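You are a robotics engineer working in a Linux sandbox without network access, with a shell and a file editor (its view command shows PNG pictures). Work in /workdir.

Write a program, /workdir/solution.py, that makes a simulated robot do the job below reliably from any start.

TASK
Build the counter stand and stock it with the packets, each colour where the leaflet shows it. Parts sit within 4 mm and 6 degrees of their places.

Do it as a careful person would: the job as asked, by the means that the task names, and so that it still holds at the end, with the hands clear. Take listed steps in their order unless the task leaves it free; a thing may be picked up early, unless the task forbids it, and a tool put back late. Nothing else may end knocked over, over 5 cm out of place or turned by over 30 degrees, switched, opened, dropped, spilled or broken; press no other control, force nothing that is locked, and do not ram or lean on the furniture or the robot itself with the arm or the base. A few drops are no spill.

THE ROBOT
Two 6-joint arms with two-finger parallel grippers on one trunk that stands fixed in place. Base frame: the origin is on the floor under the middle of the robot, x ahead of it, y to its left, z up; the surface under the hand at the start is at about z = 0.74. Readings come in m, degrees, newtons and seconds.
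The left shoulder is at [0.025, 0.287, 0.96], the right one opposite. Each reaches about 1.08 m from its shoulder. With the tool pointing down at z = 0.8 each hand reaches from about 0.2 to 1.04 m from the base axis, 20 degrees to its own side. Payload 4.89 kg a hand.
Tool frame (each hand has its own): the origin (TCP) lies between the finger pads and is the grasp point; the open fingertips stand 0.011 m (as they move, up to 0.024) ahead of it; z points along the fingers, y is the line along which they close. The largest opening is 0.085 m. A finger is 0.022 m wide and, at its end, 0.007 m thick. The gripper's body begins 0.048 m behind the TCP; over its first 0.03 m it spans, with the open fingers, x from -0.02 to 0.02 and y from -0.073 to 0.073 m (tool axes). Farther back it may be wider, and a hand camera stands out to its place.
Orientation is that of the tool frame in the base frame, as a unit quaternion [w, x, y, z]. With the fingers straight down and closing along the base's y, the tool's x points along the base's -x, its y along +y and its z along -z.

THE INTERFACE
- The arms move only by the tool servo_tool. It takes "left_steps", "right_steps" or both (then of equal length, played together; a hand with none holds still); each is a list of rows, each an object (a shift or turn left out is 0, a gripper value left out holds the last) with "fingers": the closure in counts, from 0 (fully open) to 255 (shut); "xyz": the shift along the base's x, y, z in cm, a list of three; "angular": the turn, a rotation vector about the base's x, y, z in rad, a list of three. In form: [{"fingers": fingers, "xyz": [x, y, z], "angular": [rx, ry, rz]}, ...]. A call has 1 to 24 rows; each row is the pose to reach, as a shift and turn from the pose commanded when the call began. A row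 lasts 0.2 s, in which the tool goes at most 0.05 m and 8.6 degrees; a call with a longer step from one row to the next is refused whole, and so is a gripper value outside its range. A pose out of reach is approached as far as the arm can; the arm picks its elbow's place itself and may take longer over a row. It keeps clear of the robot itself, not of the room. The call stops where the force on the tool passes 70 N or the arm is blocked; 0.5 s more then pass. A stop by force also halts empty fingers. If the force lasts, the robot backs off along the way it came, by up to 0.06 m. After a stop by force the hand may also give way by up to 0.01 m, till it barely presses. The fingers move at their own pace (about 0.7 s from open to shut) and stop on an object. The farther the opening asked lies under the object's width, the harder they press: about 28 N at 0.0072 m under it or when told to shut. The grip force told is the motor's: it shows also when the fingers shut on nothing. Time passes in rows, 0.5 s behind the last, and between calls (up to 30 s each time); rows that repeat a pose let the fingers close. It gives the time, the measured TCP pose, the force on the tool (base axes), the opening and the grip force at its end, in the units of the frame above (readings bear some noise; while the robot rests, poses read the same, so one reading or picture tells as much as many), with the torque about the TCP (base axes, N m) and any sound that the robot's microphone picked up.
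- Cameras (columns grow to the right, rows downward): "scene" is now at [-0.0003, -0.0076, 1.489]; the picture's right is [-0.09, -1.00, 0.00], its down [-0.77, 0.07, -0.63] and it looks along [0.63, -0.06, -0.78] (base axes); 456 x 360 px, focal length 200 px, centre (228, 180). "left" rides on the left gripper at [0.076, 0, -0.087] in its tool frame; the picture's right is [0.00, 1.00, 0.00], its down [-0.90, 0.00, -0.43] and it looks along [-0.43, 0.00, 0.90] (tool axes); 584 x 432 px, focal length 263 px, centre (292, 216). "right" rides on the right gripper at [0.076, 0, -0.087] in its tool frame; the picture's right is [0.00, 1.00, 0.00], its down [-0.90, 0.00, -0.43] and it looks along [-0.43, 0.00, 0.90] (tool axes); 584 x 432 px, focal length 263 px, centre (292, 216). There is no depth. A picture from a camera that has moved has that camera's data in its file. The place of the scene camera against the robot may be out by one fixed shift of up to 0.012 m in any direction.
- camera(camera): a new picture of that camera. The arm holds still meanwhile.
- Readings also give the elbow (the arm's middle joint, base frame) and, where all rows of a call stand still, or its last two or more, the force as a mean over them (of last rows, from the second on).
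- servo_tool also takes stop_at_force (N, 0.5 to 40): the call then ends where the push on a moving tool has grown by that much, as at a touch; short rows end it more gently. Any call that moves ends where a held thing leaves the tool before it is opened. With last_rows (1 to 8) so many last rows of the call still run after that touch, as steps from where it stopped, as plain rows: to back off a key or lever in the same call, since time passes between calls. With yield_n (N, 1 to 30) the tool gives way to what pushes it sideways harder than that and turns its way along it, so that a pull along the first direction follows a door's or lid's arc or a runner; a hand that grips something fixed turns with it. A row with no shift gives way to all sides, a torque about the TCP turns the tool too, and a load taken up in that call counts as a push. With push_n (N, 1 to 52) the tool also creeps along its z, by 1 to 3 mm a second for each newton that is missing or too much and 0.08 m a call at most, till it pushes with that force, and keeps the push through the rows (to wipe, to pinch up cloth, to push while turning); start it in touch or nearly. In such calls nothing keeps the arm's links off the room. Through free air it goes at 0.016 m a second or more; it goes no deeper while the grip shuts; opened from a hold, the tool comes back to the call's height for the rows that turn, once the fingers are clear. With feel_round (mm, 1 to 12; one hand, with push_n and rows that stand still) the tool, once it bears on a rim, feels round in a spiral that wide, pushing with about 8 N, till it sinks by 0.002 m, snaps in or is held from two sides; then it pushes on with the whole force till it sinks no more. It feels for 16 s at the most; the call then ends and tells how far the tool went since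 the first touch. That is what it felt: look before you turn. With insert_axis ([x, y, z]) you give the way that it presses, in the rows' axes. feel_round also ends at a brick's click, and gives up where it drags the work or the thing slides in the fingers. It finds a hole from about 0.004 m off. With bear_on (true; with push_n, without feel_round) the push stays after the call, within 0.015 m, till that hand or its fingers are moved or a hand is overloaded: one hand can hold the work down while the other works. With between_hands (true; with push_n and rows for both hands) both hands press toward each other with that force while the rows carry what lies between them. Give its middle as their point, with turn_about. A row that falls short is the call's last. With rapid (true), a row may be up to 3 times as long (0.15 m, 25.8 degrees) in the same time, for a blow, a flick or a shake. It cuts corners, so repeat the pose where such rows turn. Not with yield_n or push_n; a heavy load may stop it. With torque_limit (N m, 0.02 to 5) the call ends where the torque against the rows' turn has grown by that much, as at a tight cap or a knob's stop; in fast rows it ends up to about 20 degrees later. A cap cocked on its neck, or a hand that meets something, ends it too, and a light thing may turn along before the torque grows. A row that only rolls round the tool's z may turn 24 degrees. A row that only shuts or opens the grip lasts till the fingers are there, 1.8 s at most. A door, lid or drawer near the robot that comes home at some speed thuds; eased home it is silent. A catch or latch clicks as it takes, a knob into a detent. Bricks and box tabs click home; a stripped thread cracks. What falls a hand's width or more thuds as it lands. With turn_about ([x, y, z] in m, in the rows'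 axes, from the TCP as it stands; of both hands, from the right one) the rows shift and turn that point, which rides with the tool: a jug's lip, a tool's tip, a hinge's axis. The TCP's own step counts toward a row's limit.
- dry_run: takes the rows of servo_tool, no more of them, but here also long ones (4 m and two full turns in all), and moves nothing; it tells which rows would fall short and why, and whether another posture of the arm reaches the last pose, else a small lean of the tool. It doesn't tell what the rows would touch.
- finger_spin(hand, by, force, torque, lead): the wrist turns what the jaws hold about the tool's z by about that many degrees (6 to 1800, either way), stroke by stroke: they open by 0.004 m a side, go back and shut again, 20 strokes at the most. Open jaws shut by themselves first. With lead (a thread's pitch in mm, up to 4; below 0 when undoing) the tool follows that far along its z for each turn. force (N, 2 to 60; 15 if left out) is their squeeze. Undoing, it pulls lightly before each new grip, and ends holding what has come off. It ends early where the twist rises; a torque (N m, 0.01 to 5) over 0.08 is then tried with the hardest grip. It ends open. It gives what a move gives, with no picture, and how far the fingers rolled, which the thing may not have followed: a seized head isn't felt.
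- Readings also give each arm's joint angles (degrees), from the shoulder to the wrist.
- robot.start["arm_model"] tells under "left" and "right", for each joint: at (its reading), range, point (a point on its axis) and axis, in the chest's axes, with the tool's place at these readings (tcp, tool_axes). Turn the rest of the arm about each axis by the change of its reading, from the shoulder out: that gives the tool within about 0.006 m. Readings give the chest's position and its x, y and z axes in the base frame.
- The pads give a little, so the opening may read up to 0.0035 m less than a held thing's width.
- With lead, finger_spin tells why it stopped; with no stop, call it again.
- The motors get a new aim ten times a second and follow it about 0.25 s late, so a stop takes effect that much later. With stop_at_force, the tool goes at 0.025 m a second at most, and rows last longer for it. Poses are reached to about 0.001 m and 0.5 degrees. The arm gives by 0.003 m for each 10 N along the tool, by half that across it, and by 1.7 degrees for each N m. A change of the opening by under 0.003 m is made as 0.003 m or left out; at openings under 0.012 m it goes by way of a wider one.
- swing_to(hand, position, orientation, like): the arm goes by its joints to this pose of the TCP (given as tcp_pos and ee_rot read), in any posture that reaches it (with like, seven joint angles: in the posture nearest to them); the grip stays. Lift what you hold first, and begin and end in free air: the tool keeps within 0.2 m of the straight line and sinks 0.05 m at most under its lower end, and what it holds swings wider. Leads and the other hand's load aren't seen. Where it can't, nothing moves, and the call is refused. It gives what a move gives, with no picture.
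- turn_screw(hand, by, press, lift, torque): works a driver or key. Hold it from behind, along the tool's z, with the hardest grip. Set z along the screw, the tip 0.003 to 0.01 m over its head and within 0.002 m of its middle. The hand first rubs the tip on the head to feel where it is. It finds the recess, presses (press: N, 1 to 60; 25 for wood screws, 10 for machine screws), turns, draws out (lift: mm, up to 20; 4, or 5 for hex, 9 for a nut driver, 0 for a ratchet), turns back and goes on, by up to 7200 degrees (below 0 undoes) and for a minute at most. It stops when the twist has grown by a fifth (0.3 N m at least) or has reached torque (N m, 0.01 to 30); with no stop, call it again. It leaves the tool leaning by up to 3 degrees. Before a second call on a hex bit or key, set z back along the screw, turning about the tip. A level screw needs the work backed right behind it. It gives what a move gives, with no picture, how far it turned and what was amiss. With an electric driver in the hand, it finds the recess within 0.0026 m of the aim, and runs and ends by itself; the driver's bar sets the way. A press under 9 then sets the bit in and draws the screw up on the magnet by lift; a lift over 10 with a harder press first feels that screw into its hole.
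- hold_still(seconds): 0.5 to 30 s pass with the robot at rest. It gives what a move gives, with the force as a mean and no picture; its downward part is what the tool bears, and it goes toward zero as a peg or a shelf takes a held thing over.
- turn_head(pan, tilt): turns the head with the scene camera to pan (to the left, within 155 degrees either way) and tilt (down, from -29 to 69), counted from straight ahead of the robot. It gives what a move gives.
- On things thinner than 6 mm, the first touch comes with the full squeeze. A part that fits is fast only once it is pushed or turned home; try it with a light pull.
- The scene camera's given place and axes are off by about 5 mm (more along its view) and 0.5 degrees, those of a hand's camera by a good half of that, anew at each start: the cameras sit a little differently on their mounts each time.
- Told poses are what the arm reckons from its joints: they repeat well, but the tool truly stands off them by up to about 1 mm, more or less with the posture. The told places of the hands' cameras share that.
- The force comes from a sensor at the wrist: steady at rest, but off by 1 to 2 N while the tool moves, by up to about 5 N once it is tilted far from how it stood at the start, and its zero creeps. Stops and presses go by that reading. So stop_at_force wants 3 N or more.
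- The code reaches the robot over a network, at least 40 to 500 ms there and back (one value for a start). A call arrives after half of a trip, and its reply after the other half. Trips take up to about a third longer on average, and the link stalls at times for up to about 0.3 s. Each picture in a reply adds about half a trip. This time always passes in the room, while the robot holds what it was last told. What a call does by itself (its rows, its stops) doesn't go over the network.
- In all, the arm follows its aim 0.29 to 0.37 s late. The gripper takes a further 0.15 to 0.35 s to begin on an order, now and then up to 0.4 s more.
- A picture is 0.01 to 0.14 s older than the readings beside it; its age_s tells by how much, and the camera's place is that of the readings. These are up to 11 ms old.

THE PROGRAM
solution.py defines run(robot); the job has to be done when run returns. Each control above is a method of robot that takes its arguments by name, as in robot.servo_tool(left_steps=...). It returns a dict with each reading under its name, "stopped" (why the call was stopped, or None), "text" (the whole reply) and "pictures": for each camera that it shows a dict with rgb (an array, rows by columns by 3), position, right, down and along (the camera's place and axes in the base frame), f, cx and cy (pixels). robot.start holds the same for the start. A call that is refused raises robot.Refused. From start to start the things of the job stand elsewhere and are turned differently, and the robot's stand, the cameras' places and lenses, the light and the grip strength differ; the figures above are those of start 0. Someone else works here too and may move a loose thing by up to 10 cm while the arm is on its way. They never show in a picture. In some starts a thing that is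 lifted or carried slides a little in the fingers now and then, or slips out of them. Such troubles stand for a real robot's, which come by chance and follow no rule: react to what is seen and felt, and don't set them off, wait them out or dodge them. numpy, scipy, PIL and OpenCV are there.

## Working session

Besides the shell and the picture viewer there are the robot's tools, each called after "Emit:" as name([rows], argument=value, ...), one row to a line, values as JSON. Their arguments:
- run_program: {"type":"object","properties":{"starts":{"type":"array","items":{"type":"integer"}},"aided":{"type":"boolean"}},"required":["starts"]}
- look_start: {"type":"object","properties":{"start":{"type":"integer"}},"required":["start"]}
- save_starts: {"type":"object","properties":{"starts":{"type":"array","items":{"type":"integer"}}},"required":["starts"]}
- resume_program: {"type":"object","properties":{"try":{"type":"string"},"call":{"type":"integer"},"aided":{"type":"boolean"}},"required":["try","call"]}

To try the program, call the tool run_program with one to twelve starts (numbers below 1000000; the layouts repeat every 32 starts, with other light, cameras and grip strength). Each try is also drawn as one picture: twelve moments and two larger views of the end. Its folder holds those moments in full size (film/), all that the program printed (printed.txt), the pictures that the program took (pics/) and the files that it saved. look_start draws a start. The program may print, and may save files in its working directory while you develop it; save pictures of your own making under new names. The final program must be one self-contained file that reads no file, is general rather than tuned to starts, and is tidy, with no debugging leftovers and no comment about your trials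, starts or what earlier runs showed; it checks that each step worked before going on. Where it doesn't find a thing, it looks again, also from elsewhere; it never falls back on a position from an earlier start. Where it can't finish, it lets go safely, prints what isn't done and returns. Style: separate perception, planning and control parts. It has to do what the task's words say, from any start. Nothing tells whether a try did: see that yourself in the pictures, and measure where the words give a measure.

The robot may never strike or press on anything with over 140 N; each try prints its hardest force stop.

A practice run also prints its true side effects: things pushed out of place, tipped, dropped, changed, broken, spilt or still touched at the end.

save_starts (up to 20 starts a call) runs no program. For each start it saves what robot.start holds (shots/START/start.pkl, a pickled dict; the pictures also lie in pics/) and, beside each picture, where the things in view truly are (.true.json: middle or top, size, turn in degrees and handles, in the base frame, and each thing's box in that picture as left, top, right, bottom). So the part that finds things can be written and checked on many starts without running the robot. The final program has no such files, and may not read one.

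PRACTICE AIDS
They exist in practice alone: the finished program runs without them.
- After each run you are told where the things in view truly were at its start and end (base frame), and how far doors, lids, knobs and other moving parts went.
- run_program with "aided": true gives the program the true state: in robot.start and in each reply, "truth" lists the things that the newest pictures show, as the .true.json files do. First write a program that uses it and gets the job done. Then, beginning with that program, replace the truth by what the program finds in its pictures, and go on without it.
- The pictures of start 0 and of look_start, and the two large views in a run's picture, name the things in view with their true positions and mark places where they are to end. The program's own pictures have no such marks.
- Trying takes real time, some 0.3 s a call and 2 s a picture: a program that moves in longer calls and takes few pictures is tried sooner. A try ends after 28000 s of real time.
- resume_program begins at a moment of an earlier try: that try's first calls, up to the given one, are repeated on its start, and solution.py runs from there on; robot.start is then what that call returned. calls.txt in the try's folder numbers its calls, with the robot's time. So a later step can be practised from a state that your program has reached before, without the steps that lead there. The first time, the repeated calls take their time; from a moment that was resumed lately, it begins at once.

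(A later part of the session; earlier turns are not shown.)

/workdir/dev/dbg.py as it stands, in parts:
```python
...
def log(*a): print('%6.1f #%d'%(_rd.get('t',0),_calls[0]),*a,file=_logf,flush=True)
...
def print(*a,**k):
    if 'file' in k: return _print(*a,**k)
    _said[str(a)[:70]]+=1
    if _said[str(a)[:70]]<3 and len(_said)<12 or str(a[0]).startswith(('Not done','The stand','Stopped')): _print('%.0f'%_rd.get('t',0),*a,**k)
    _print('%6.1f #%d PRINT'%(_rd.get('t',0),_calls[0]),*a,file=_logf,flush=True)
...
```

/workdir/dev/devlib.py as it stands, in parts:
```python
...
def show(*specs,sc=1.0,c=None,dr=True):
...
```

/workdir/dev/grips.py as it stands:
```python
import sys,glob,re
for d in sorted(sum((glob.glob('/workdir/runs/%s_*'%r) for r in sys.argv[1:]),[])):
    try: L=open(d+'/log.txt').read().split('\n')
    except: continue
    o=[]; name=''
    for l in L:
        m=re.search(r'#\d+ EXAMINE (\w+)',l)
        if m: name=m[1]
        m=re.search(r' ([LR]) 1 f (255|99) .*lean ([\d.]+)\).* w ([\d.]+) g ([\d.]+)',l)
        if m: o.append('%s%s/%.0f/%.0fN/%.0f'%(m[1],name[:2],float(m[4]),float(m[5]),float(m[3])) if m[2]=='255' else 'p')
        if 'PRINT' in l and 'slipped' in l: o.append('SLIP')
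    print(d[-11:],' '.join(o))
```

```bash
cd /workdir/dev; cat tr.py; cat p5_kin.py; grep -n "PRINT" ../runs/021*/log.txt | cut -c1-200 | head -120
```

```text
# tr.py run:start word first last : truth of things whose name has the word, printed when it changes
import pickle,glob,sys,os
run,word,a,b=sys.argv[1],sys.argv[2],int(sys.argv[3]),int(sys.argv[4])
d='/workdir/runs/%s_start%s'%tuple(run.split(':')); seen=set()
for f in sorted(glob.glob(d+'/v[0-9][0-9][0-9]_*.pkl')):
    i=int(os.path.basename(f)[1:4])
    if a<=i<=b:
        q=pickle.load(open(f,'rb')); T=q['truth']; T=T['things'] if isinstance(T,dict) else T
        for t in T or ():
            k=(t['name'],tuple(round(c/.002) for c in t['centre']))
            if any(w in t['name'] for w in word.split(',')) and k not in seen:
                seen.add(k); print(i,'%.0f'%q['t'],t['name'],t['centre'],t.get('yaw'),t.get('size'),t.get('foot_top_z'))


# =====================================================================================
# Planning, first part: what the arms reach.
# =====================================================================================

@dataclass
class Posture:
    """How much farther the arm could stretch, the wrist's angles, its joints from the elbow out, and their axis."""
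    slack: np.ndarray
    roll: np.ndarray
    bend: np.ndarray
    joints: tuple
    across: np.ndarray


class Arm:
    """The elbow-up posture of one arm, in closed form, for a tool pose or a whole array of them."""

    def __init__(self, model, chest):
        points, axes = np.array(model["point"]), np.array(model["axis"])
        across = axes[1]
        self.shoulder = np.array(chest) + points[0]
        self.offset = (points[6] - points[0]) @ across
        self.upper, self.fore = (np.linalg.norm(np.cross(points[j] - points[i], across))
                                 for i, j in ((1, 3), (3, 4)))
        self.wrist = abs((points[6] - points[5]) @ axes[5])
        self.hand = abs((np.array(model["tcp"]) - points[5]) @ axes[6])

    def posture(self, tools):
        closing, along = tools[..., :3, 1], tools[..., :3, 2]
        centre = tools[..., :3, 3] - self.hand * along
        x, y = np.moveaxis((centre - self.shoulder)[..., :2], -1, 0)
        heading = np.arctan2(y, x) - np.arcsin(self.offset / np.maximum(np.hypot(x, y), abs(self.offset)))
        across = np.stack([-np.sin(heading), np.cos(heading), 0 * heading], -1)
        knuckle = centre - self.wrist * unit(np.cross(along, across))
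        forearm_end = knuckle - self.offset * across
        span = forearm_end - self.shoulder
        length = np.linalg.norm(span, axis=-1, keepdims=True)
        part = np.clip((length ** 2 + self.upper ** 2 - self.fore ** 2) / (2 * length), 0, self.upper)
        elbow = (self.shoulder + part * unit(span)
                 + np.sqrt(self.upper ** 2 - part ** 2) * unit(np.cross(span, across)))
        roll = np.degrees(np.arctan2(dot(np.cross(across, closing), along), dot(across, closing)))
        return Posture(self.upper + self.fore - length[..., 0], roll, np.degrees(np.arcsin(dot(along, across))),
                       (elbow, forearm_end, knuckle, centre), across)

    def strain(self, tools, slack=0.012):
        """How awkward the poses are; infinite where they are out of reach."""
        posture = self.posture(tools)
        roll, out = np.abs(posture.roll), np.linalg.norm((posture.joints[3] - self.shoulder)[..., :2], axis=-1)
        crossing = -np.sign(self.shoulder[1]) * tools[..., 1, 3]
        reached = (posture.slack > slack) & (posture.slack < 0.645) & (out > 0.26)
        excess = np.maximum([0.07 - posture.slack, posture.slack - 0.58, crossing - 0.25, (roll - 100) / 1500], 0)
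        return np.where(reached & (roll < 168) & (np.abs(posture.bend) < 62), 600 * excess.sum(0), np.inf)

    def reaches(self, tools, slack=0.012):
        return bool(np.isfinite(self.strain(np.asarray(tools), slack)).all())

    def line(self, start, end, shares):
        """Poses along a straight way, turning the way round that the wrist allows."""
        spin = Rotation.from_matrix(end[:3, :3] @ start[:3, :3].T).as_rotvec()

        def along(steps):
            poses = twist(np.outer(steps, np.r_[0, 0, 0, spin])) @ start
            poses[:, :3, 3] = start[:3, 3] + np.outer(steps, end[:3, 3] - start[:3, 3])
            return poses

        if np.linalg.norm(spin) > 0.2 and np.abs(np.diff(self.posture(along(np.linspace(0, 1, 9))).roll)).max() > 180:
            spin = spin - 2 * np.pi * unit(spin)
        return along(shares(np.linalg.norm(end[:3, 3] - start[:3, 3]), np.degrees(np.linalg.norm(spin))))

    def spheres(self, tool, opening):
        """Rows of x, y, z and radius that fill the gripper and the arm, down to half the upper arm."""
        posture = self.posture(tool)
        (elbow, end, knuckle, centre), inward = posture.joints, self.offset * posture.across
        links = [(*(elbow + share * (end - elbow)), 0.052) for share in (0.2, 0.4, 0.6, 0.8)]
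        links += [(*point, 0.06) for point in (end, (end + knuckle) / 2, knuckle, (knuckle + centre) / 2, centre)]
        links += [(*(elbow + share * inward), 0.07) for share in (0, 0.65, 1.3)]
        links += [(*(elbow + inward + share * (self.shoulder - elbow)), 0.06) for share in (0.2, 0.4)]
        gripper = gripper_spheres(opening)
        return np.concatenate([np.c_[apply(tool, gripper[:, :3]), gripper[:, 3]], links])
../runs/021_start100/log.txt:151: 158.3 #65 PRINT left side: the side slipped out of the left hand
../runs/021_start100/log.txt:280: 309.9 #129 PRINT lower shelf: the shelf slipped out of the left hand
../runs/021_start100/log.txt:352: 402.6 #164 PRINT left side: no clear way for the left hand
../runs/021_start100/log.txt:372: 409.8 #169 PRINT left side: no clear way for the left hand
../runs/021_start100/log.txt:437: 500.4 #209 PRINT left side: the side was not found
../runs/021_start100/log.txt:477: 569.7 #239 PRINT While recovering: the side was not found
../runs/021_start100/log.txt:516: 632.9 #267 PRINT left side: the side was not found
../runs/021_start100/log.txt:556: 702.3 #297 PRINT While recovering: the side was not found
../runs/021_start100/log.txt:601: 781.8 #329 PRINT left side: the side is not where it was
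../runs/021_start100/log.txt:641: 840.0 #359 PRINT While recovering: the side was not found
../runs/021_start100/log.txt:751:1006.5 #427 PRINT left side: no grip brings the side to its place
../runs/021_start100/log.txt:833:1112.0 #469 PRINT left side: no grip brings the side to its place
../runs/021_start100/log.txt:915:1215.6 #511 PRINT left side: no grip brings the side to its place
../runs/021_start100/log.txt:925:1224.1 #515 PRINT Not done: left side, lower shelf, upper shelf, right post, left post, header, packets
../runs/021_start75/log.txt:99:  99.7 #40 PRINT right side: the right hand dropped on purpose
../runs/021_start75/log.txt:173: 158.2 #74 PRINT left side: the side slipped out of the left hand
../runs/021_start75/log.txt:708: 619.2 #327 PRINT green packet at the back right: the green packet slipped out of the right hand
../runs/021_start75/log.txt:1070: 907.0 #493 PRINT white packet at the middle left: the white packet slipped out of the right hand
../runs/021_start75/log.txt:1124: 963.0 #520 PRINT white packet at the middle left: the white packet is not where it was
../runs/021_start75/log.txt:1184:1027.6 #552 PRINT white packet at the middle left: the fingers missed the white packet
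../runs/021_start75/log.txt:1261:1078.4 #583 PRINT white packet at the middle left: the white packet is not where it was
../runs/021_start75/log.txt:1308:1132.8 #608 PRINT white packet at the middle left: the white packet is not where it was
../runs/021_start75/log.txt:1355:1186.4 #633 PRINT white packet at the middle left: the white packet is not where it was
../runs/021_start75/log.txt:1415:1247.1 #665 PRINT white packet at the middle left: the fingers missed the white packet
../runs/021_start75/log.txt:1439:1256.9 #673 PRINT white packet at the middle left: the white packet is not where it was
../runs/021_start75/log.txt:1486:1310.1 #698 PRINT white packet at the middle left: the white packet is not where it was
../runs/021_start75/log.txt:1587:1441.2 #754 PRINT Not done: white packet at the middle left
../runs/021_start82/log.txt:92:  85.6 #37 PRINT right side: the side slipped out of the right hand
../runs/021_start82/log.txt:164: 168.3 #76 PRINT right side: the side slipped out of the right hand
../runs/021_start82/log.txt:221: 227.6 #107 PRINT right side: the fingers missed the side
../runs/021_start82/log.txt:323: 324.1 #157 PRINT left side: the side slipped out of the right hand
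../runs/021_start82/log.txt:750: 670.8 #361 PRINT pink packet at the front right: the pink packet slipped out of the right hand
../runs/021_start82/log.txt:803: 724.0 #387 PRINT pink packet at the front right: the pink packet is not where it was
../runs/021_start82/log.txt:857: 775.7 #414 PRINT pink packet at the front right: the pink packet is not where it was
../runs/021_start82/log.txt:1064: 936.7 #510 PRINT pink packet at the middle centre: the pink packet is not where it was
../runs/021_start82/log.txt:1144:1018.2 #550 PRINT pink packet at the middle centre: the right hand fell short by 8 mm
../runs/021_start82/log.txt:1151:1020.9 #552 PRINT While recovering: the right hand fell short by 9 mm
../runs/021_start82/log.txt:1172:1030.0 #558 PRINT pink packet at the middle centre: the pink packet is not where it was
../runs/021_start82/log.txt:1393:1201.1 #659 PRINT green packet at the back left: the green packet slipped out of the right hand
../runs/021_start82/log.txt:1440:1251.6 #684 PRINT green packet at the back left: the green packet is not where it was
../runs/021_start82/log.txt:1500:1312.6 #716 PRINT green packet at the back left: the fingers missed the green packet
../runs/021_start82/log.txt:1526:1326.8 #724 PRINT pink packet at the front right: the pink packet is not where it was
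../runs/021_start82/log.txt:1566:1370.3 #745 PRINT white packet at the middle left: a green packet is in the way
../runs/021_start82/log.txt:1576:1374.2 #747 PRINT white packet at the middle left: a green packet is in the way
../runs/021_start82/log.txt:1586:1376.8 #749 PRINT white packet at the middle left: a green packet is in the way
../runs/021_start82/log.txt:1612:1391.9 #757 PRINT pink packet at the front right: the pink packet is not where it was
../runs/021_start82/log.txt:1668:1448.5 #784 PRINT pink packet at the front right: the pink packet is not where it was
../runs/021_start82/log.txt:1724:1505.4 #811 PRINT pink packet at the middle centre: the pink packet is not where it was
../runs/021_start82/log.txt:1780:1563.5 #838 PRINT pink packet at the middle centre: the pink packet is not where it was
../runs/021_start82/log.txt:1858:1639.8 #879 PRINT pink packet at the middle centre: the fingers met something at the pink packet
../runs/021_start82/log.txt:1868:1643.3 #881 PRINT white packet at the middle left: a green packet is in the way
../runs/021_start82/log.txt:1878:1646.0 #883 PRINT white packet at the middle left: a green packet is in the way
../runs/021_start82/log.txt:1888:1648.6 #885 PRINT white packet at the middle left: a green packet is in the way
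../runs/021_start82/log.txt:2113:1825.7 #988 PRINT The stand is built and stocked.
../runs/021_start85/log.txt:217: 214.3 #97 PRINT lower shelf: the shelf slipped out of the right hand
../runs/021_start85/log.txt:343: 343.2 #159 PRINT upper shelf: the shelf slipped out of the left hand
../runs/021_start85/log.txt:398: 403.9 #186 PRINT upper shelf: the shelf is not where it was
../runs/021_start85/log.txt:521: 521.1 #246 PRINT right post: the post slipped out of the left hand
../runs/021_start85/log.txt:886: 841.2 #415 PRINT green packet at the back right: the green packet slipped out of the right hand
../runs/021_start85/log.txt:939: 896.0 #441 PRINT green packet at the back right: the green packet is not where it was
../runs/021_start85/log.txt:985: 949.4 #465 PRINT green packet at the back right: the green packet is not where it was
../runs/021_start85/log.txt:1038:1005.4 #491 PRINT green packet at the front centre: the green packet is not where it was
../runs/021_start85/log.txt:1091:1061.3 #517 PRINT green packet at the front centre: the green packet is not where it was
../runs/021_start85/log.txt:1144:1118.4 #543 PRINT green packet at the front centre: the green packet is not where it was
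../runs/021_start85/log.txt:1381:1327.1 #654 PRINT white packet at the middle left: the white packet slipped out of the right hand
../runs/021_start85/log.txt:1437:1394.1 #680 PRINT white packet at the middle left: the white packet is not where it was
../runs/021_start85/log.txt:1490:1452.2 #706 PRINT white packet at the middle left: the white packet is not where it was
../runs/021_start85/log.txt:1543:1508.7 #732 PRINT green packet at the back left: the green packet is not where it was
../runs/021_start85/log.txt:1596:1564.4 #758 PRINT green packet at the back left: the green packet is not where it was
../runs/021_start85/log.txt:1649:1620.5 #784 PRINT green packet at the back left: the green packet is not where it was
../runs/021_start85/log.txt:1702:1676.1 #810 PRINT green packet at the back right: the green packet is not where it was
../runs/021_start85/log.txt:1755:1732.6 #836 PRINT green packet at the back right: the green packet is not where it was
../runs/021_start85/log.txt:1808:1790.1 #862 PRINT green packet at the back right: the green packet is not where it was
../runs/021_start85/log.txt:1861:1846.2 #888 PRINT green packet at the front centre: the green packet is not where it was
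../runs/021_start85/log.txt:1914:1904.1 #914 PRINT green packet at the front centre: the green packet is not where it was
../runs/021_start85/log.txt:1967:1959.9 #940 PRINT green packet at the front centre: the green packet is not where it was
../runs/021_start85/log.txt:2020:2016.6 #966 PRINT white packet at the middle left: the white packet is not where it was
../runs/021_start85/log.txt:2066:2070.8 #990 PRINT white packet at the middle left: the white packet is not where it was
../runs/021_start85/log.txt:2112:2126.1 #1014 PRINT white packet at the middle left: the white packet is not where it was
../runs/021_start85/log.txt:2165:2185.8 #1040 PRINT green packet at the back left: the green packet is not where it was
../runs/021_start85/log.txt:2218:2241.8 #1066 PRINT green packet at the back left: the green packet is not where it was
../runs/021_start85/log.txt:2271:2297.6 #1092 PRINT green packet at the back left: the green packet is not where it was
../runs/021_start85/log.txt:2324:2353.9 #1118 PRINT green packet at the back right: the green packet is not where it was
../runs/021_start85/log.txt:2377:2409.8 #1144 PRINT green packet at the back right: the green packet is not where it was
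../runs/021_start85/log.txt:2430:2466.6 #1170 PRINT green packet at the back right: the green packet is not where it was
../runs/021_start85/log.txt:2483:2524.2 #1196 PRINT green packet at the front centre: the green packet is not where it was
../runs/021_start85/log.txt:2536:2581.3 #1222 PRINT green packet at the front centre: the green packet is not where it was
../runs/021_start85/log.txt:2589:2637.4 #1248 PRINT green packet at the front centre: the green packet is not where it was
../runs/021_start85/log.txt:2645:2702.2 #1276 PRINT white packet at the middle left: the white packet is not where it was
../runs/021_start85/log.txt:2710:2787.3 #1311 PRINT white packet at the middle left: the fingers missed the white packet
../runs/021_start85/log.txt:2743:2815.8 #1326 PRINT white packet at the middle left: the fingers missed the white packet
../runs/021_start85/log.txt:2767:2826.9 #1334 PRINT green packet at the back left: the green packet is not where it was
../runs/021_start85/log.txt:2820:2885.4 #1360 PRINT green packet at the back left: the green packet is not where it was
../runs/021_start85/log.txt:2873:2941.3 #1386 PRINT green packet at the back left: the green packet is not where it was
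../runs/021_start85/log.txt:2970:3071.5 #1438 PRINT Not done: green packet at the back right, green packet at the front centre, white packet at the middle left, green packet at the back left
../runs/021_start96/log.txt:98: 102.4 #39 PRINT right side: the side slipped out of the right hand
../runs/021_start96/log.txt:336: 332.6 #154 PRINT upper shelf: the shelf slipped out of the left hand
../runs/021_start96/log.txt:520: 500.0 #242 PRINT left post: the post slipped out of the left hand
../runs/021_start96/log.txt:1082: 974.7 #497 PRINT white packet at the middle left: the white packet slipped out of the right hand
../runs/021_start96/log.txt:1135:1035.1 #523 PRINT white packet at the middle left: the white packet is not where it was
../runs/021_start96/log.txt:1190:1095.5 #549 PRINT white packet at the middle left: the white packet is not where it was
../runs/021_start96/log.txt:1299:1200.5 #600 PRINT white packet at the middle left: the white packet is not where it was
../runs/021_start96/log.txt:1355:1265.5 #628 PRINT white packet at the middle left: the white packet is not where it was
../runs/021_start96/log.txt:1410:1329.1 #654 PRINT white packet at the middle left: the white packet is not where it was
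../runs/021_start96/log.txt:1463:1383.6 #680 PRINT white packet at the middle left: the white packet is not where it was
../runs/021_start96/log.txt:1516:1444.3 #706 PRINT white packet at the middle left: the white packet is not where it was
../runs/021_start96/log.txt:1569:1504.2 #732 PRINT white packet at the middle left: the white packet is not where it was
../runs/021_start96/log.txt:1666:1639.1 #784 PRINT Not done: white packet at the middle left
../runs/021_start97/log.txt:155: 137.0 #69 PRINT left side: the side slipped out of the left hand
../runs/021_start97/log.txt:265: 238.9 #124 PRINT lower shelf: the shelf is not where it was
../runs/021_start97/log.txt:373: 336.7 #177 PRINT upper shelf: the shelf is not where it was
../runs/021_start97/log.txt:510: 455.6 #242 PRINT right post: the base is not where it was
../runs/021_start97/log.txt:545: 498.8 #264 PRINT right post: the base was not found
../runs/021_start97/log.txt:577: 534.6 #284 PRINT right post: the base was not found
../runs/021_start97/log.txt:609: 570.9 #304 PRINT right post: the base was not found
../runs/021_start97/log.txt:641: 606.3 #324 PRINT right post: the base was not found
../runs/021_start97/log.txt:673: 642.3 #344 PRINT right post: the base was not found
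../runs/021_start97/log.txt:705: 678.4 #364 PRINT right post: the base was not found
../runs/021_start97/log.txt:737: 714.6 #384 PRINT right post: the base was not found
../runs/021_start97/log.txt:769: 750.7 #404 PRINT right post: the base was not found
```

```bash
cd /workdir/dev; python3 grips.py 014 018 019 020 021 | cut -c1-260; cat ../runs/020_start72/printed.txt | head -40; ls ../runs/020_start72 | grep -v pkl
```

```text
014_start64 
014_start65 L/6/32N/12 L/6/31N/0 L/74/33N/15 L/74/32N/0 L/12/32N/15 L/12/32N/0 R/14/33N/1 p p
014_start66 L/6/25N/36 L/6/25N/0 L/4/23N/0 L/74/26N/15 L/12/26N/42 L/12/26N/15 R/14/25N/0 p p
014_start67 L/6/21N/12 L/6/21N/0 SLIP
014_start68 L/6/29N/12 L/6/29N/0 L/4/26N/0 L/74/30N/0 L/12/30N/15 L/12/30N/0 R/14/30N/1 p p
014_start69 L/6/26N/12 L/6/27N/0 L/4/24N/0 L/74/28N/0 L/12/27N/0 L/12/28N/0 R/14/28N/0 p p
014_start70 R/6/24N/36 L/6/24N/0 R/4/21N/1 R/74/24N/15 R/12/25N/54
014_start71 L/6/21N/12 SLIP
014_start72 L/6/29N/12 L/6/29N/0 L/4/26N/0 L/74/30N/15 L/12/30N/42 L/12/30N/15 R/14/30N/15 L/14/29N/42 p p
014_start73 R/6/34N/12 L/6/34N/12 R/4/32N/0 R/74/34N/15 R/12/35N/42 L/12/35N/42 R/14/35N/0 SLIP R/14/35N/0
018_start74 Lsi/6/34N/12 Lsi/6/34N/1 Lsh/4/32N/0 Lsh/74/35N/0 Lpo/12/35N/15 Lpo/12/35N/1 Rhe/14/35N/0 p p p p p p p p
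018_start75 Rsi/6/44N/12 Lsi/6/43N/0 Rsh/4/41N/0 Rsh/74/45N/0 Rpo/12/45N/30 Lpo/12/45N/16 Rhe/14/45N/0 p p p p p p p p p
018_start76 Lsi/20/32N/34 Lsi/6/31N/1 Lsh/4/28N/0 Lsh/4/28N/15 Lpo/12/32N/42 Lpo/12/32N/15 Rhe/14/32N/30 p p p p p p p p p
018_start77 Lsi/75/26N/54 Lsi/6/25N/0 Lsh/4/22N/0 Lsh/4/22N/0 Lpo/12/26N/30 Lpo/12/26N/1 Rhe/14/26N/1 p p p p p p p p p p
018_start78 
018_start79 Lsi/6/37N/12 Lsi/6/37N/1 Lsh/4/34N/1 Lsh/4/34N/0 Lpo/12/38N/15 Lpo/12/38N/0 Rhe/14/38N/0 p p p p p p p p p p p
018_start80 Rsi/6/38N/13 Lsi/6/38N/1 Rsh/4/36N/1 Lsh/74/40N/0 Rpo/12/40N/30 Lpo/12/40N/1 Rhe/14/39N/0 p p p p p p p
018_start81 Lsi/6/34N/12 Lsi/6/34N/0 Lsh/4/31N/0 Lsh/74/35N/15 Lpo/12/35N/30 Lpo/12/35N/0 Rhe/14/34N/14 p p p p p p p p p p p p SLIP p
019_start80 
020_start72 Lsi/6/29N/12 Lsi/6/28N/0 Lsh/4/26N/0 Lsh/74/29N/15 Lpo/12/30N/42 Lpo/12/30N/16 Rhe/14/30N/15 Lhe/14/30N/42 p p p p p p p p p
020_start75 Rsi/6/43N/12 Lsi/6/44N/0 Rsh/4/41N/0 Rsh/74/44N/0 Rpo/12/45N/30 Lpo/12/45N/16 SLIP Lpo/12/45N/0
020_start82 Rsi/6/30N/13 Lsi/6/31N/0 Lsh/4/28N/0 SLIP Lsh/4/28N/0 Rsh/4/28N/1 SLIP Rsh/4/28N/0 SLIP
020_start85 Rsi/75/30N/56 Lsi/6/28N/0 Rsh/4/27N/0 SLIP Lsh/74/30N/15
020_start89 Lsi/20/32N/45 Lsi/6/31N/0 Lsh/4/29N/0 Lsh/74/33N/0 Lpo/12/33N/31 Lpo/12/33N/1 Rhe/14/33N/0 p p p p p p p p p
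020_start92 Rsi/75/30N/55 Lsi/6/28N/12 Rsh/4/26N/0 Rsh/74/30N/15 Rpo/12/30N/43 Lpo/12/30N/42 Rhe/14/30N/0 p p p p p p p p p
21_start100 Lsi/6/40N/12 Lsi/6/41N/0 SLIP Lsi/75/42N/28 Lsh/4/38N/0 SLIP Lsi/6/41N/6
021_start75 Rsi/6/44N/12 Lsi/6/43N/0 SLIP Rsi/75/45N/32 Rsh/4/41N/0 Rsh/74/44N/0 Rpo/12/46N/30 Lpo/12/45N/16 Rhe/14/45N/0 p p p SLIP p p p p p p SLIP p p p
021_start82 Rsi/6/30N/12 SLIP Rsi/6/30N/12 SLIP Rsi/0/22N/15 Lsi/75/32N/55 Rsi/75/31N/49 SLIP Rsi/20/32N/54 Lsh/4/29N/0 Lsh/74/31N/15 Rpo/12/32N/42 Lpo/12/32N/16 Rhe/14/32N/0 p SLIP p p p p p p p SLIP p p p p
021_start85 Rsi/75/30N/55 Lsi/6/29N/0 Rsh/4/26N/0 SLIP Rsh/74/29N/13 Lsh/74/29N/0 SLIP Lsh/74/30N/0 Lpo/12/30N/30 SLIP Lpo/12/30N/45 Lpo/12/30N/0 Rhe/14/30N/0 p p p SLIP p p p p SLIP p p
021_start96 Rsi/75/32N/55 SLIP Rsi/75/33N/11 Lsi/6/32N/0 Rsh/4/29N/0 Lsh/74/32N/0 SLIP Lsh/74/32N/0 Lpo/12/32N/31 Lpo/12/32N/0 SLIP Lpo/12/33N/35 Rhe/14/32N/0 p p p p p p p p SLIP p
021_start97 Lsi/6/39N/24 Lsi/6/40N/0 SLIP Lsi/75/41N/32 Lsh/4/37N/0 Lsh/74/41N/0 Lpo/12/41N/15
021_start98 Rsi/75/40N/56 Lsi/6/40N/0 Lsh/4/37N/0 Lsh/74/41N/15 Lpo/12/40N/43 SLIP Lpo/0/33N/37 Lpo/12/41N/42 Lpo/0/33N/36 Lpo/0/33N/36 Lpo/0/30N/36 Lpo/0/30N/36 Lpo/0/30N/45 Lpo/0/31N/36 Lpo/0/31N/36 Lpo/0/33N/36 Lpo/0/33N/0
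021_start99 Lsi/6/39N/12 Lsi/6/39N/0 Lsh/4/36N/0 SLIP Lsh/4/36N/0 Lsh/74/40N/15 SLIP Lsh/74/40N/15 Lpo/12/40N/30 SLIP Lpo/12/40N/31 Lpo/0/32N/36 Lpo/0/31N/42 Lpo/0/32N/46 Lpo/0/32N/35 Lpo/0/33N/44 Lpo/0/32N/34 Lpo/0/32N/43
786 The stand is built and stocked.
calls.txt
film
film.png
log.txt
pics
printed.txt
solution.py
```

```bash
cd /workdir/dev; cat > slides.py <<'EOF'
import sys,glob,re
import numpy as np
for d in sorted(sum((glob.glob('/workdir/runs/%s_*'%r) for r in sys.argv[1:]),[])):
    try: L=open(d+'/log.txt').read().split('\n')
    except: continue
    o=[]
    for l in L:
        m=re.search(r' ([LR]) 1 f (255|99) .*lean ([\d.]+)\).* w ([\d.]+) g ([\d.]+)',l)
        if m: o.append('|%.0f'%float(m[4]))
        m=re.search(r'wide.* (left|right) \(.* by \[([^\]]*)\] seen (\d+) m ([\d.]+)',l)
        if m:
            v=np.array(m[2].split(),float); a,b=np.linalg.norm(v[:3]),np.linalg.norm(v[3:])
            if a>3 or b>3: o.append('(%.0f,%.0f°)'%(a,b))
        if 'DROP' in l: o.append('D')
        if 'PRINT' in l and 'slipped' in l: o.append('SLIP')
    print(d[-11:],''.join(o))
EOF
python3 slides.py 018 020 021
```

```text
018_start74 |6|6|4|74|12|12(3,1°)|14|58|57|57|57|57|57|61|57
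018_start75 |6(4,4°)|6|4|74|12|12|14|57|57|57|57|60|57|60|57(3,0°)|54
018_start76 |20|6|4|4|12|12|14|58|57|57(6,0°)|60|57|57|57|57|57
018_start77 |75|6|4(9,3°)|4|12|12|14|57|57(14,0°)|57(11,0°)(7,0°)(5,0°)|61|57(5,0°)|60|57|58|57|57(4,0°)
018_start78 
018_start79 |6(5,1°)|6|4|4|12|12|14|57|57(3,0°)(14,0°)|57|57|57|60(4,0°)|60(9,0°)(3,0°)|60|54|52|60
018_start80 |6|6|4|74|12|12|14|57|57|57|57(3,0°)|58(4,0°)|57(3,0°)|57
018_start81 |6(5,1°)(4,14°)(5,12°)|6|4|74|12|12|14|58|60(7,0°)|61(4,0°)|54|54|57|57(7,0°)|61|57|57|52|55SLIP|58
020_start72 |6|6(3,1°)|4|74|12|12|14|14(4,1°)|60|57|57|57|57|57|58|58|57
020_start75 |6(8,2°)|6|4|74(6,0°)|12|12SLIP|12
020_start82 |6|6|4SLIP|4|4SLIP|4SLIP
020_start85 |75|6|4SLIP|74
020_start89 |20|6|4|74|12|12|14|57|57|57|58|57|57|60|57|57
020_start92 |75|6(6,3°)|4|74|12|12|14|57|57|57|57|60|57|57|58|57
21_start100 |6|6DSLIP|75(1,3°)|4DSLIP|6(10,16°)(4,3°)(4,3°)
021_start75 |6D(34,4°)(4,4°)|6DSLIP|75(5,4°)|4|74|12|12|14|60|57|57DSLIP|57(5,0°)|57|60|57|60|57DSLIP|52|57|52
021_start82 |6SLIP|6DSLIP|0|75|75(3,5°)DSLIP|20|4|74|12|12|14|57DSLIP|57|57|57|57|57|60|62DSLIP|62|62|61|61
021_start85 |75|6(5,3°)|4DSLIP|74|74DSLIP|74|12SLIP|12|12|14|57|57|57DSLIP|57|57|61|57DSLIP|52|52
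021_start96 |75SLIP|75|6|4|74DSLIP|74|12|12DSLIP|12|14|57|57|58|57|60|57|57|58DSLIP|57
021_start97 |6|6(26,1°)DSLIP|75(1,3°)|4|74|12
021_start98 |75(9,3°)(4,2°)(4,2°)|6|4|74|12DSLIP|0|12|0|0|0|0|0|0|0|0|0
021_start99 |6(28,0°)|6|4SLIP|4|74DSLIP|74|12DSLIP|12|0|0|0|0|0|0|0
```

```bash
cd /workdir/dev; grep -n "DROP" ../runs/021_start98/log.txt ../runs/021_start99/log.txt; awk '/DROP post/{f=1} f' ../runs/021_start98/log.txt | cut -c1-250 | head -150
```

```text
../runs/021_start98/log.txt:337: 296.2 #155 DROP post
../runs/021_start99/log.txt:333: 305.3 #154 DROP shelf
../runs/021_start99/log.txt:459: 427.9 #216 DROP post
 296.2 #155 DROP post
 301.9 #155   L 20 f None  (824.7 -179.7 967.8 yaw -33.0 lean 43.4) d [-0.76 28.25 43.57] F [-0.9  2.4  1.1] w 0.0 g 32.8
 301.9 #155   !! line_up Setback('the post slipped out of the left hand')
 301.9 #155   !! fill Setback('the post slipped out of the left hand')
 301.9 #155 PRINT right post: the post slipped out of the left hand
 301.9 #155 RECOVER
 301.9 #155 PARK right
 303.2 #156   R 2 f None  (439.9 -484.8 1040.1 yaw 0.2 lean 0.3) d [-0.1  0.2  0.1] F [-0.4  0.3  0. ] w 84.8 g 0.1
 303.2 #156 WITHDRAW left
 304.8 #157   L 4 f None  (824.7 -179.7 988.1 yaw -33.0 lean 43.4) d [0.  0.  0.3] F [-0.9  2.3  1.1] w 0.0 g 33.1
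 304.8 #157 SEEK post
 304.8 #157 PARK left
 308.3 #158   L 13 f None  (613.3 227.2 1017.1 yaw -14.4 lean 20.0) d [ 0.47 -0.47  0.5 ] F [-0.5  1.1  1. ] w 0.0 g 32.4
 311.6 #159   L 12 f None  (440.4 559.9 1040.3 yaw 0.2 lean 0.0) d [ 0.4 -0.1  0.3] F [ 0.5 -0.2  0.9] w 0.0 g 32.8
 315.0 #160   R 13 f 0  (803.0 -273.8 999.6 yaw 74.9 lean 17.9) d [-0.26  0.05 -0.13] F [-1.3  0.9  0.4] w 84.8 g 0.1
 315.0 #161    view 57 right
 319.0 #162   R 14 f 0  (812.7 -181.7 1019.0 yaw -0.2 lean 2.1) d [-0.56 -0.28 -0.2 ] F [0.  0.  0.1] w 84.8 g 0.0
 319.0 #163    view 58 right
 323.1 #164   R 14 f 0  (803.7 -89.7 999.2 yaw -75.1 lean 17.9) d [ 0.44 -0.71 -0.53] F [ 0.5 -0.7 -0.1] w 84.8 g 0.1
 323.1 #165    view 59 right
 327.1 #166   R 14 f 0  (834.4 -181.8 1019.6 yaw 0.1 lean 7.1) d [ 0.23 -0.38  0.02] F [ 0.2 -0.3  0.5] w 84.8 g 0.0
 327.1 #167    view 60 right
 327.1 #167 IDENTIFY post  
 327.1 #167    find post [57, 58, 59, 60] 0.5s [('(845.5 -341.0 752.7 yaw -5.7 lean 85.6)', np.float64(0.96))] guesses [0.97, 0.93, 0.93, 0.92, 0.92, 0.91, 0.91, 0.89, 0.88, 0.87]
 327.1 #167 REVIEW
 327.1 #167 CHECK_STAND
 327.1 #167 PARK right
 333.3 #168   R 15 f None  (440.1 -485.2 1040.1 yaw 0.1 lean 0.2) d [ 0.1 -0.2  0.1] F [ 0.2 -0.1  0.4] w 84.8 g 0.0
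 338.0 #169   L 19 f 0  (653.3 -42.3 981.9 yaw -44.8 lean 27.6) d [ 0.06 -0.22 -0.  ] F [-0.6  2.   1.2] w 85.3 g 0.0
 338.0 #170    view 61 left
 341.0 #171   L 9 f 0  (687.4 -115.7 1006.9 yaw -0.3 lean 8.1) d [-0.28 -0.01 -0.27] F [-0.6  1.   0.9] w 85.3 g 0.1
 341.0 #172    view 62 left
 341.0 #172 PARK left
 346.6 #173   L 22 f None  (440.1 560.0 1039.9 yaw -0.1 lean 0.2) d [ 0.1  0.  -0.1] F [ 0.5 -0.1  0.5] w 85.3 g 0.2
 349.9 #174   R 12 f 0  (652.9 -188.4 982.2 yaw 44.8 lean 28.0) d [-0.34  0.9   0.3 ] F [-0.7  1.1  0.3] w 84.8 g 0.0
 349.9 #175    view 63 right
 353.0 #176   R 10 f 0  (722.6 -116.1 1011.0 yaw -0.1 lean 2.2) d [ 0.16 -0.41  0.02] F [ 0.3 -0.7 -0.2] w 84.8 g 0.0
 353.0 #177    view 64 right
 353.0 #177    fit [61, 62, 63, 64] 0.5s
 353.0 #177        base  (717.1 -114.2 740.8 yaw -5.0 lean 0.1) by [ 0.05  0.59  0.42 -0.04  0.01 -0.01] seen 1681 m 0.93
 353.0 #177        shelf  (62.7 -0.8 83.0 yaw 0.3 lean 0.0) by [ 0.16  0.07 -0.34 -0.02  0.04  0.02] seen 2291 m 0.93
 353.0 #177    STAND right side 320/0.91 [0.8, -0.7, 0.5, -0.3, -0.2, -0.2]; left side 317/0.89 [0.6, 0.8, 0.1, 0.9, -0.1, -0.1]; lower shelf 2260/0.95 [-0.8, 0.0, 0.4, 0.0, 0.3, 0.1]; upper shelf 2291/0.93 [0.7, -0.8, 0.4, -0.0, -0.0, 0.3];
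 353.0 #177 FILL right post
 353.0 #177 FETCH right post
 353.0 #177 EXAMINE post
 357.5 #178   R 12 f 0  (805.8 -453.7 899.2 yaw 44.8 lean 21.1) d [ 0.18 -0.37 -0.03] F [-0.7  1.1 -0.7] w 84.8 g 0.1
 357.5 #179    view 65 right
 362.2 #180   R 16 f 0  (805.4 -371.5 899.6 yaw -44.7 lean 20.8) d [-0.22  0.08  0.37] F [ 0.3 -0.1 -0.3] w 84.8 g 0.0
 362.2 #181    view 66 right
 362.2 #181    wide [65, 66] 0.0s post  (845.5 -341.0 752.7 yaw -5.7 lean 85.6) by [0. 0. 0. 0. 0. 0.] seen 0 m 0.00
 362.2 #181   !! examine Setback('the post is not where it was')
 362.2 #181   !! fetch Setback('the post is not where it was')
 362.2 #181   !! fill Setback('the post is not where it was')
 362.2 #181 PRINT right post: the post is not where it was
 362.2 #181 RECOVER
 362.2 #181 PARK right
 366.0 #182   R 13 f None  (440.0 -485.0 1039.3 yaw -0.5 lean 0.3) d [ 0.   0.  -0.7] F [ 0.5  0.2 -0.3] w 84.8 g 0.0
 366.0 #182 WITHDRAW left
 367.7 #183   L 4 f None  (440.6 559.8 1059.7 yaw -0.1 lean 0.2) d [ 0.3 -0.1 -0.2] F [0.5 0.2 0.1] w 85.3 g 0.1
 367.7 #183 SEEK post
 371.3 #184   R 14 f 0  (832.0 -460.9 944.1 yaw 75.3 lean 18.1) d [0.19 0.63 0.07] F [-0.9  1.1 -0.4] w 84.8 g 0.0
 371.3 #185    view 67 right
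 375.1 #186   R 13 f 0  (750.6 -406.7 1000.1 yaw 0.1 lean 18.2) d [-0.19  0.08  0.37] F [ 0.3  0.1 -0.4] w 84.8 g 0.0
 375.1 #187    view 68 right
 379.0 #188   R 13 f 0  (821.7 -314.5 1000.2 yaw -74.9 lean 17.9) d [-0.01 -0.15  0.47] F [ 0.2 -0.7 -0.2] w 84.8 g 0.1
 379.0 #189    view 69 right
 382.9 #190   R 14 f 0  (852.3 -406.7 1019.8 yaw 0.1 lean 7.0) d [-0.32  0.08  0.22] F [ 0.4  0.  -0.2] w 84.8 g 0.2
 382.9 #191    view 70 right
 382.9 #191 IDENTIFY post  
 382.9 #191    find post [67, 68, 69, 70] 0.3s [] guesses [0.84, 0.81, 0.81, 0.8, 0.79, 0.78, 0.74, 0.73, 0.72, 0.71]
 387.8 #192   L 11 f 0  (645.3 294.3 1069.8 yaw -0.1 lean 0.3) d [ 0.3 -0.7 -0.2] F [0.2 0.1 0.4] w 85.3 g 0.2
 387.8 #193    view 71 left
 390.6 #194   R 8 f 0  (720.3 -205.3 1070.1 yaw -0.1 lean 0.1) d [ 0.3 -0.3  0.1] F [ 0.2 -0.3 -0.3] w 84.8 g 0.1
 390.6 #195    view 72 right
 393.2 #196   R 7 f 0  (624.8 -394.7 1069.5 yaw -0.1 lean 0.0) d [-0.2  0.3 -0.5] F [ 0.2  0.7 -0.2] w 84.8 g 0.1
 393.2 #197    view 73 right
 395.6 #198   R 6 f 0  (475.4 -384.4 1069.6 yaw -0.1 lean 0.1) d [ 0.4  0.6 -0.4] F [ 0.6  0.1 -0.2] w 84.8 g 0.1
 395.6 #199    view 74 right
 398.2 #200   L 7 f 0  (720.2 95.2 1069.7 yaw -0.1 lean 0.3) d [ 0.2  0.2 -0.3] F [0.2 0.1 0.5] w 85.3 g 0.0
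 398.2 #201    view 75 left
 400.9 #202   L 8 f 0  (494.8 175.4 1070.2 yaw -0.1 lean 0.4) d [-0.2  0.4  0.2] F [ 0.7 -0.1  0.5] w 85.3 g 0.1
 400.9 #203    view 76 left
 403.8 #204   L 8 f 0  (525.3 -64.9 1070.3 yaw -0.0 lean 0.3) d [0.3 0.1 0.3] F [0.2 0.6 0.7] w 85.3 g 0.1
 403.8 #205    view 77 left
 407.7 #206   L 14 f 0  (720.2 354.9 1070.4 yaw 0.0 lean 0.2) d [ 0.2 -0.1  0.4] F [0.2 0.  0.5] w 85.3 g 0.1
 407.7 #207    view 78 left
 410.5 #208   R 8 f 0  (719.8 -425.4 1070.0 yaw -0.1 lean 0.2) d [-0.2 -0.4  0. ] F [-0.4 -0.4 -0.3] w 84.8 g 0.0
 410.5 #209    view 79 right
 413.9 #210   R 11 f 0  (575.2 -124.7 1070.3 yaw -0.1 lean 0.1) d [0.2 0.3 0.3] F [ 0.4 -0.7 -0.6] w 84.8 g 0.0
 413.9 #211    view 80 right
 413.9 #211 IDENTIFY post  
 413.9 #211    find post [67, 68, 69, 70, 71, 72, 73, 74, 75, 76, 77, 78, 79, 80] 0.8s [('(726.6 294.7 749.9 yaw 90.3 lean 89.7)', np.float64(0.61))] guesses [0.94, 0.92, 0.92, 0.9, 0.87, 0.85, 0.84, 0.83, 0.83, 0.81]
 413.9 #211 REVIEW
 413.9 #211 CHECK_STAND
 413.9 #211 PARK right
 421.8 #212   R 12 f None  (439.5 -485.6 1040.4 yaw -0.1 lean 0.0) d [-0.5 -0.6  0.4] F [-0.1  0.6 -0.6] w 84.8 g 0.1
 425.3 #213   L 13 f 0  (653.8 -41.2 982.8 yaw -44.7 lean 27.8) d [0.44 0.25 0.48] F [-0.1  2.4  0.7] w 85.3 g 0.0
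 425.3 #214    view 81 left
 428.2 #215   L 9 f 0  (688.0 -115.2 1007.8 yaw -0.0 lean 8.0) d [ 0.2  -0.14  0.21] F [-0.1  1.   0.4] w 85.3 g 0.0
 428.2 #216    view 82 left
 428.2 #216 PARK left
 433.6 #217   L 21 f None  (439.8 559.7 1040.3 yaw 0.2 lean 0.1) d [-0.2 -0.3  0.3] F [0.4 0.1 0. ] w 85.3 g 0.1
 436.9 #218   R 12 f 0  (653.3 -189.0 982.3 yaw 45.4 lean 28.1) d [-0.06 -0.32 -0.02] F [-1.3  1.3 -0.2] w 84.8 g 0.1
 436.9 #219    view 83 right
 440.1 #220   R 10 f 0  (722.5 -114.7 1011.1 yaw 0.1 lean 2.2) d [-0.06  0.36 -0.3 ] F [-0.2 -0.1  0.3] w 84.8 g 0.1
 440.1 #221    view 84 right
 440.1 #221    fit [81, 82, 83, 84] 0.6s
 440.1 #221        base  (717.1 -114.1 740.9 yaw -5.0 lean 0.1) by [ 0.03  0.05  0.08  0.01 -0.03 -0.  ] seen 1674 m 0.92
 440.1 #221        shelf  (62.8 -0.8 82.9 yaw 0.3 lean 0.0) by [ 0.03 -0.02 -0.09  0.01  0.02 -0.  ] seen 2278 m 0.94
 440.1 #221    STAND right side 335/0.87 [0.9, -0.5, 0.5, -0.1, -0.3, -0.1]; left side 320/0.88 [0.5, 0.9, 0.0, 1.1, -0.1, -0.0]; lower shelf 2260/0.95 [-0.8, 0.0, 0.4, 0.0, 0.2, 0.0]; upper shelf 2278/0.94 [0.8, -0.8, 0.3, -0.0, -0.0, 0.3];
 440.1 #221 FILL right post
 440.1 #221 FETCH right post
 440.1 #221 EXAMINE post
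 440.1 #221 PARK right
 444.6 #222   R 14 f None  (440.3 -484.9 1040.0 yaw -0.2 lean 0.2) d [0.3 0.1 0. ] F [-0.2  0.4 -0.4] w 84.8 g 0.0
 447.8 #223   L 11 f 0  (597.0 297.0 901.0 yaw 0.0 lean 20.9) d [-0.24 -0.08 -0.12] F [-0.1  1.   0.5] w 85.3 g 0.0
 447.8 #224    view 85 left
 449.7 #225   L 4 f 0  (599.2 311.9 900.5 yaw -14.8 lean 20.9) d [-0.01 -0.14 -0.62] F [-0.4  1.2  0.4] w 85.3 g 0.1
 449.7 #226    view 86 left
 449.7 #226    wide [85, 86] 0.7s post  (727.9 295.5 758.3 yaw 88.7 lean 87.7) by [ 0.84 -9.23 -1.27  2.29  0.44  1.06] seen 184 m 0.78
 449.7 #226    fit [85, 86] 0.0s
 449.7 #226        post  (587.2 300.7 763.2 yaw -90.5 lean 87.0) by [-0.61 -0.72 -8.88  0.73  0.78 -0.  ] seen 175 m 0.67
 449.7 #226    fit [85, 86] 0.0s
 449.7 #226        post  (728.0 295.7 759.3 yaw -92.3 lean 87.7) by [-0.22  0.   -0.   -0.    0.06  0.  ] seen 184 m 0.76
 449.7 #226 RELAY post right post
 449.7 #226 TAKE 
 457.8 #227   L 11 f 147  (653.3 299.3 812.0 yaw -2.2 lean 37.4) d [-0.21  0.59 -0.18] F [ 1.7 -2.2  0.1] w 36.8 g 0.0
 457.8 #228    view 87 left
 457.8 #228    fit [87] 0.0s
 457.8 #228        post  (727.9 295.3 759.3 yaw -92.1 lean 87.7) by [ 0.41  0.01 -0.   -0.03  0.18 -0.  ] seen 69 m 0.68
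 459.4 #229   L 2 f None  (653.2 298.0 812.0 yaw -2.3 lean 37.3) d [-0.29 -0.06 -0.23] F [ 2.  -2.1 -0.1] w 36.8 g 0.1
 461.6 #230   L 7 f None {'stop_at_force': 5} (653.8 297.9 783.6 yaw -2.2 lean 37.4) d [ 0.3  -0.16  0.01] F [ 1.5 -2.5  0. ] M [0.27, 0.11, -0.22] w 36.8 g 0.1
 463.3 #231   L 1 f 255  (653.8 297.9 783.6 yaw -2.2 lean 37.3) d [ 0.3  -0.16  0.01] F [ 1.3 -2.3  0.1] w 0.0 g 33.2
 464.9 #232   L 1 f 147  (653.8 297.9 783.6 yaw -2.2 lean 37.3) d [ 0.3  -0.16  0.01] F [ 1.3 -2.3  0.1] w 36.0 g 0.1
 466.6 #233   L 4 f None  (653.9 298.0 812.5 yaw -2.2 lean 37.3) d [ 0.41 -0.06  0.27] F [ 1.9 -2.3 -0.8] w 36.0 g 0.0
 466.6 #233   !! take Setback('the fingers missed the post')
 466.6 #233   !! relay Setback('the fingers missed the post')
 466.6 #233   !! fetch Setback('the fingers missed the post')
 466.6 #233   !! fill Setback('the fingers missed the post')
 466.6 #233 PRINT right post: the fingers missed the post
 466.6 #233 RECOVER
 466.6 #233 PARK right
 467.8 #234   R 2 f None  (440.3 -484.8 1040.1 yaw -0.2 lean 0.3) d [0.3 0.2 0.1] F [ 0.3 -0.1  0. ] w 84.8 g 0.0
 467.8 #234 WITHDRAW left
 469.5 #235   L 4 f None  (653.7 298.0 832.0 yaw -2.2 lean 37.3) d [-0.1  0.  -0.3] F [ 1.7 -2.  -0.5] w 36.0 g 0.1
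 469.5 #235 FILL right post
 469.5 #235 FETCH right post
 469.5 #235 EXAMINE post
 472.7 #236   L 11 f 0  (763.6 334.9 966.6 yaw -0.1 lean 21.1) d [ 0.29  0.1  -0.12] F [-0.3  0.6  0.3] w 85.3 g 0.1
 472.7 #237    view 88 left
```

```bash
cd /workdir/dev; python3 tr.py 021:98 post 50 130; python3 tr.py 021:99 post 70 130; cat > /tmp/a.py <<'EOF'
exec(open('/workdir/dev/devlib.py').read())
show(('021:98',[57,58,59,60,85,86]),sc=1.0,dr=False)
EOF
python3 /tmp/a.py
```

```text
50 260 sign post [0.821, 0.335, 0.81] -92.0 [0.012, 0.012, 0.133] [0.744, 0.877]
50 260 sign post [0.819, 0.295, 0.81] -92.0 [0.012, 0.012, 0.133] [0.744, 0.877]
56 293 sign post [0.819, 0.296, 0.851] -92.0 [0.012, 0.012, 0.133] [0.784, 0.917]
57 315 sign post [0.779, -0.152, 0.76] 168.0 [0.012, 0.012, 0.133] [0.753, 0.767]
91 486 sign post [0.821, 0.335, 0.85] -92.0 [0.012, 0.012, 0.133] [0.784, 0.917]
92 497 sign post [0.828, -0.207, 0.883] -89.0 [0.012, 0.012, 0.133] [0.816, 0.949]
94 500 sign post [0.829, -0.208, 0.863] -90.0 [0.012, 0.012, 0.133] [0.796, 0.93]
96 515 sign post [0.829, -0.209, 0.82] -90.0 [0.012, 0.012, 0.133] [0.754, 0.887]
70 389 sign post [0.872, 0.425, 0.81] -92.0 [0.012, 0.012, 0.133] [0.744, 0.877]
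70 389 sign post [0.871, 0.385, 0.81] -92.0 [0.012, 0.012, 0.133] [0.744, 0.877]
78 428 sign post [0.871, 0.384, 0.851] -92.0 [0.012, 0.012, 0.133] [0.784, 0.917]
79 442 sign post [0.945, 0.116, 0.747] -2.0 [0.012, 0.012, 0.133] [0.738, 0.756]
111 635 sign post [0.872, 0.424, 0.85] -92.0 [0.012, 0.012, 0.133] [0.784, 0.917]
112 644 sign post [0.873, -0.096, 0.884] -92.0 [0.012, 0.012, 0.133] [0.818, 0.951]
114 647 sign post [0.874, -0.1, 0.865] -92.0 [0.012, 0.012, 0.133] [0.798, 0.931]
116 650 sign post [0.875, -0.1, 0.865] -92.0 [0.012, 0.012, 0.133] [0.798, 0.931]
118 665 sign post [0.875, -0.1, 0.82] -92.0 [0.012, 0.012, 0.133] [0.754, 0.887]
```

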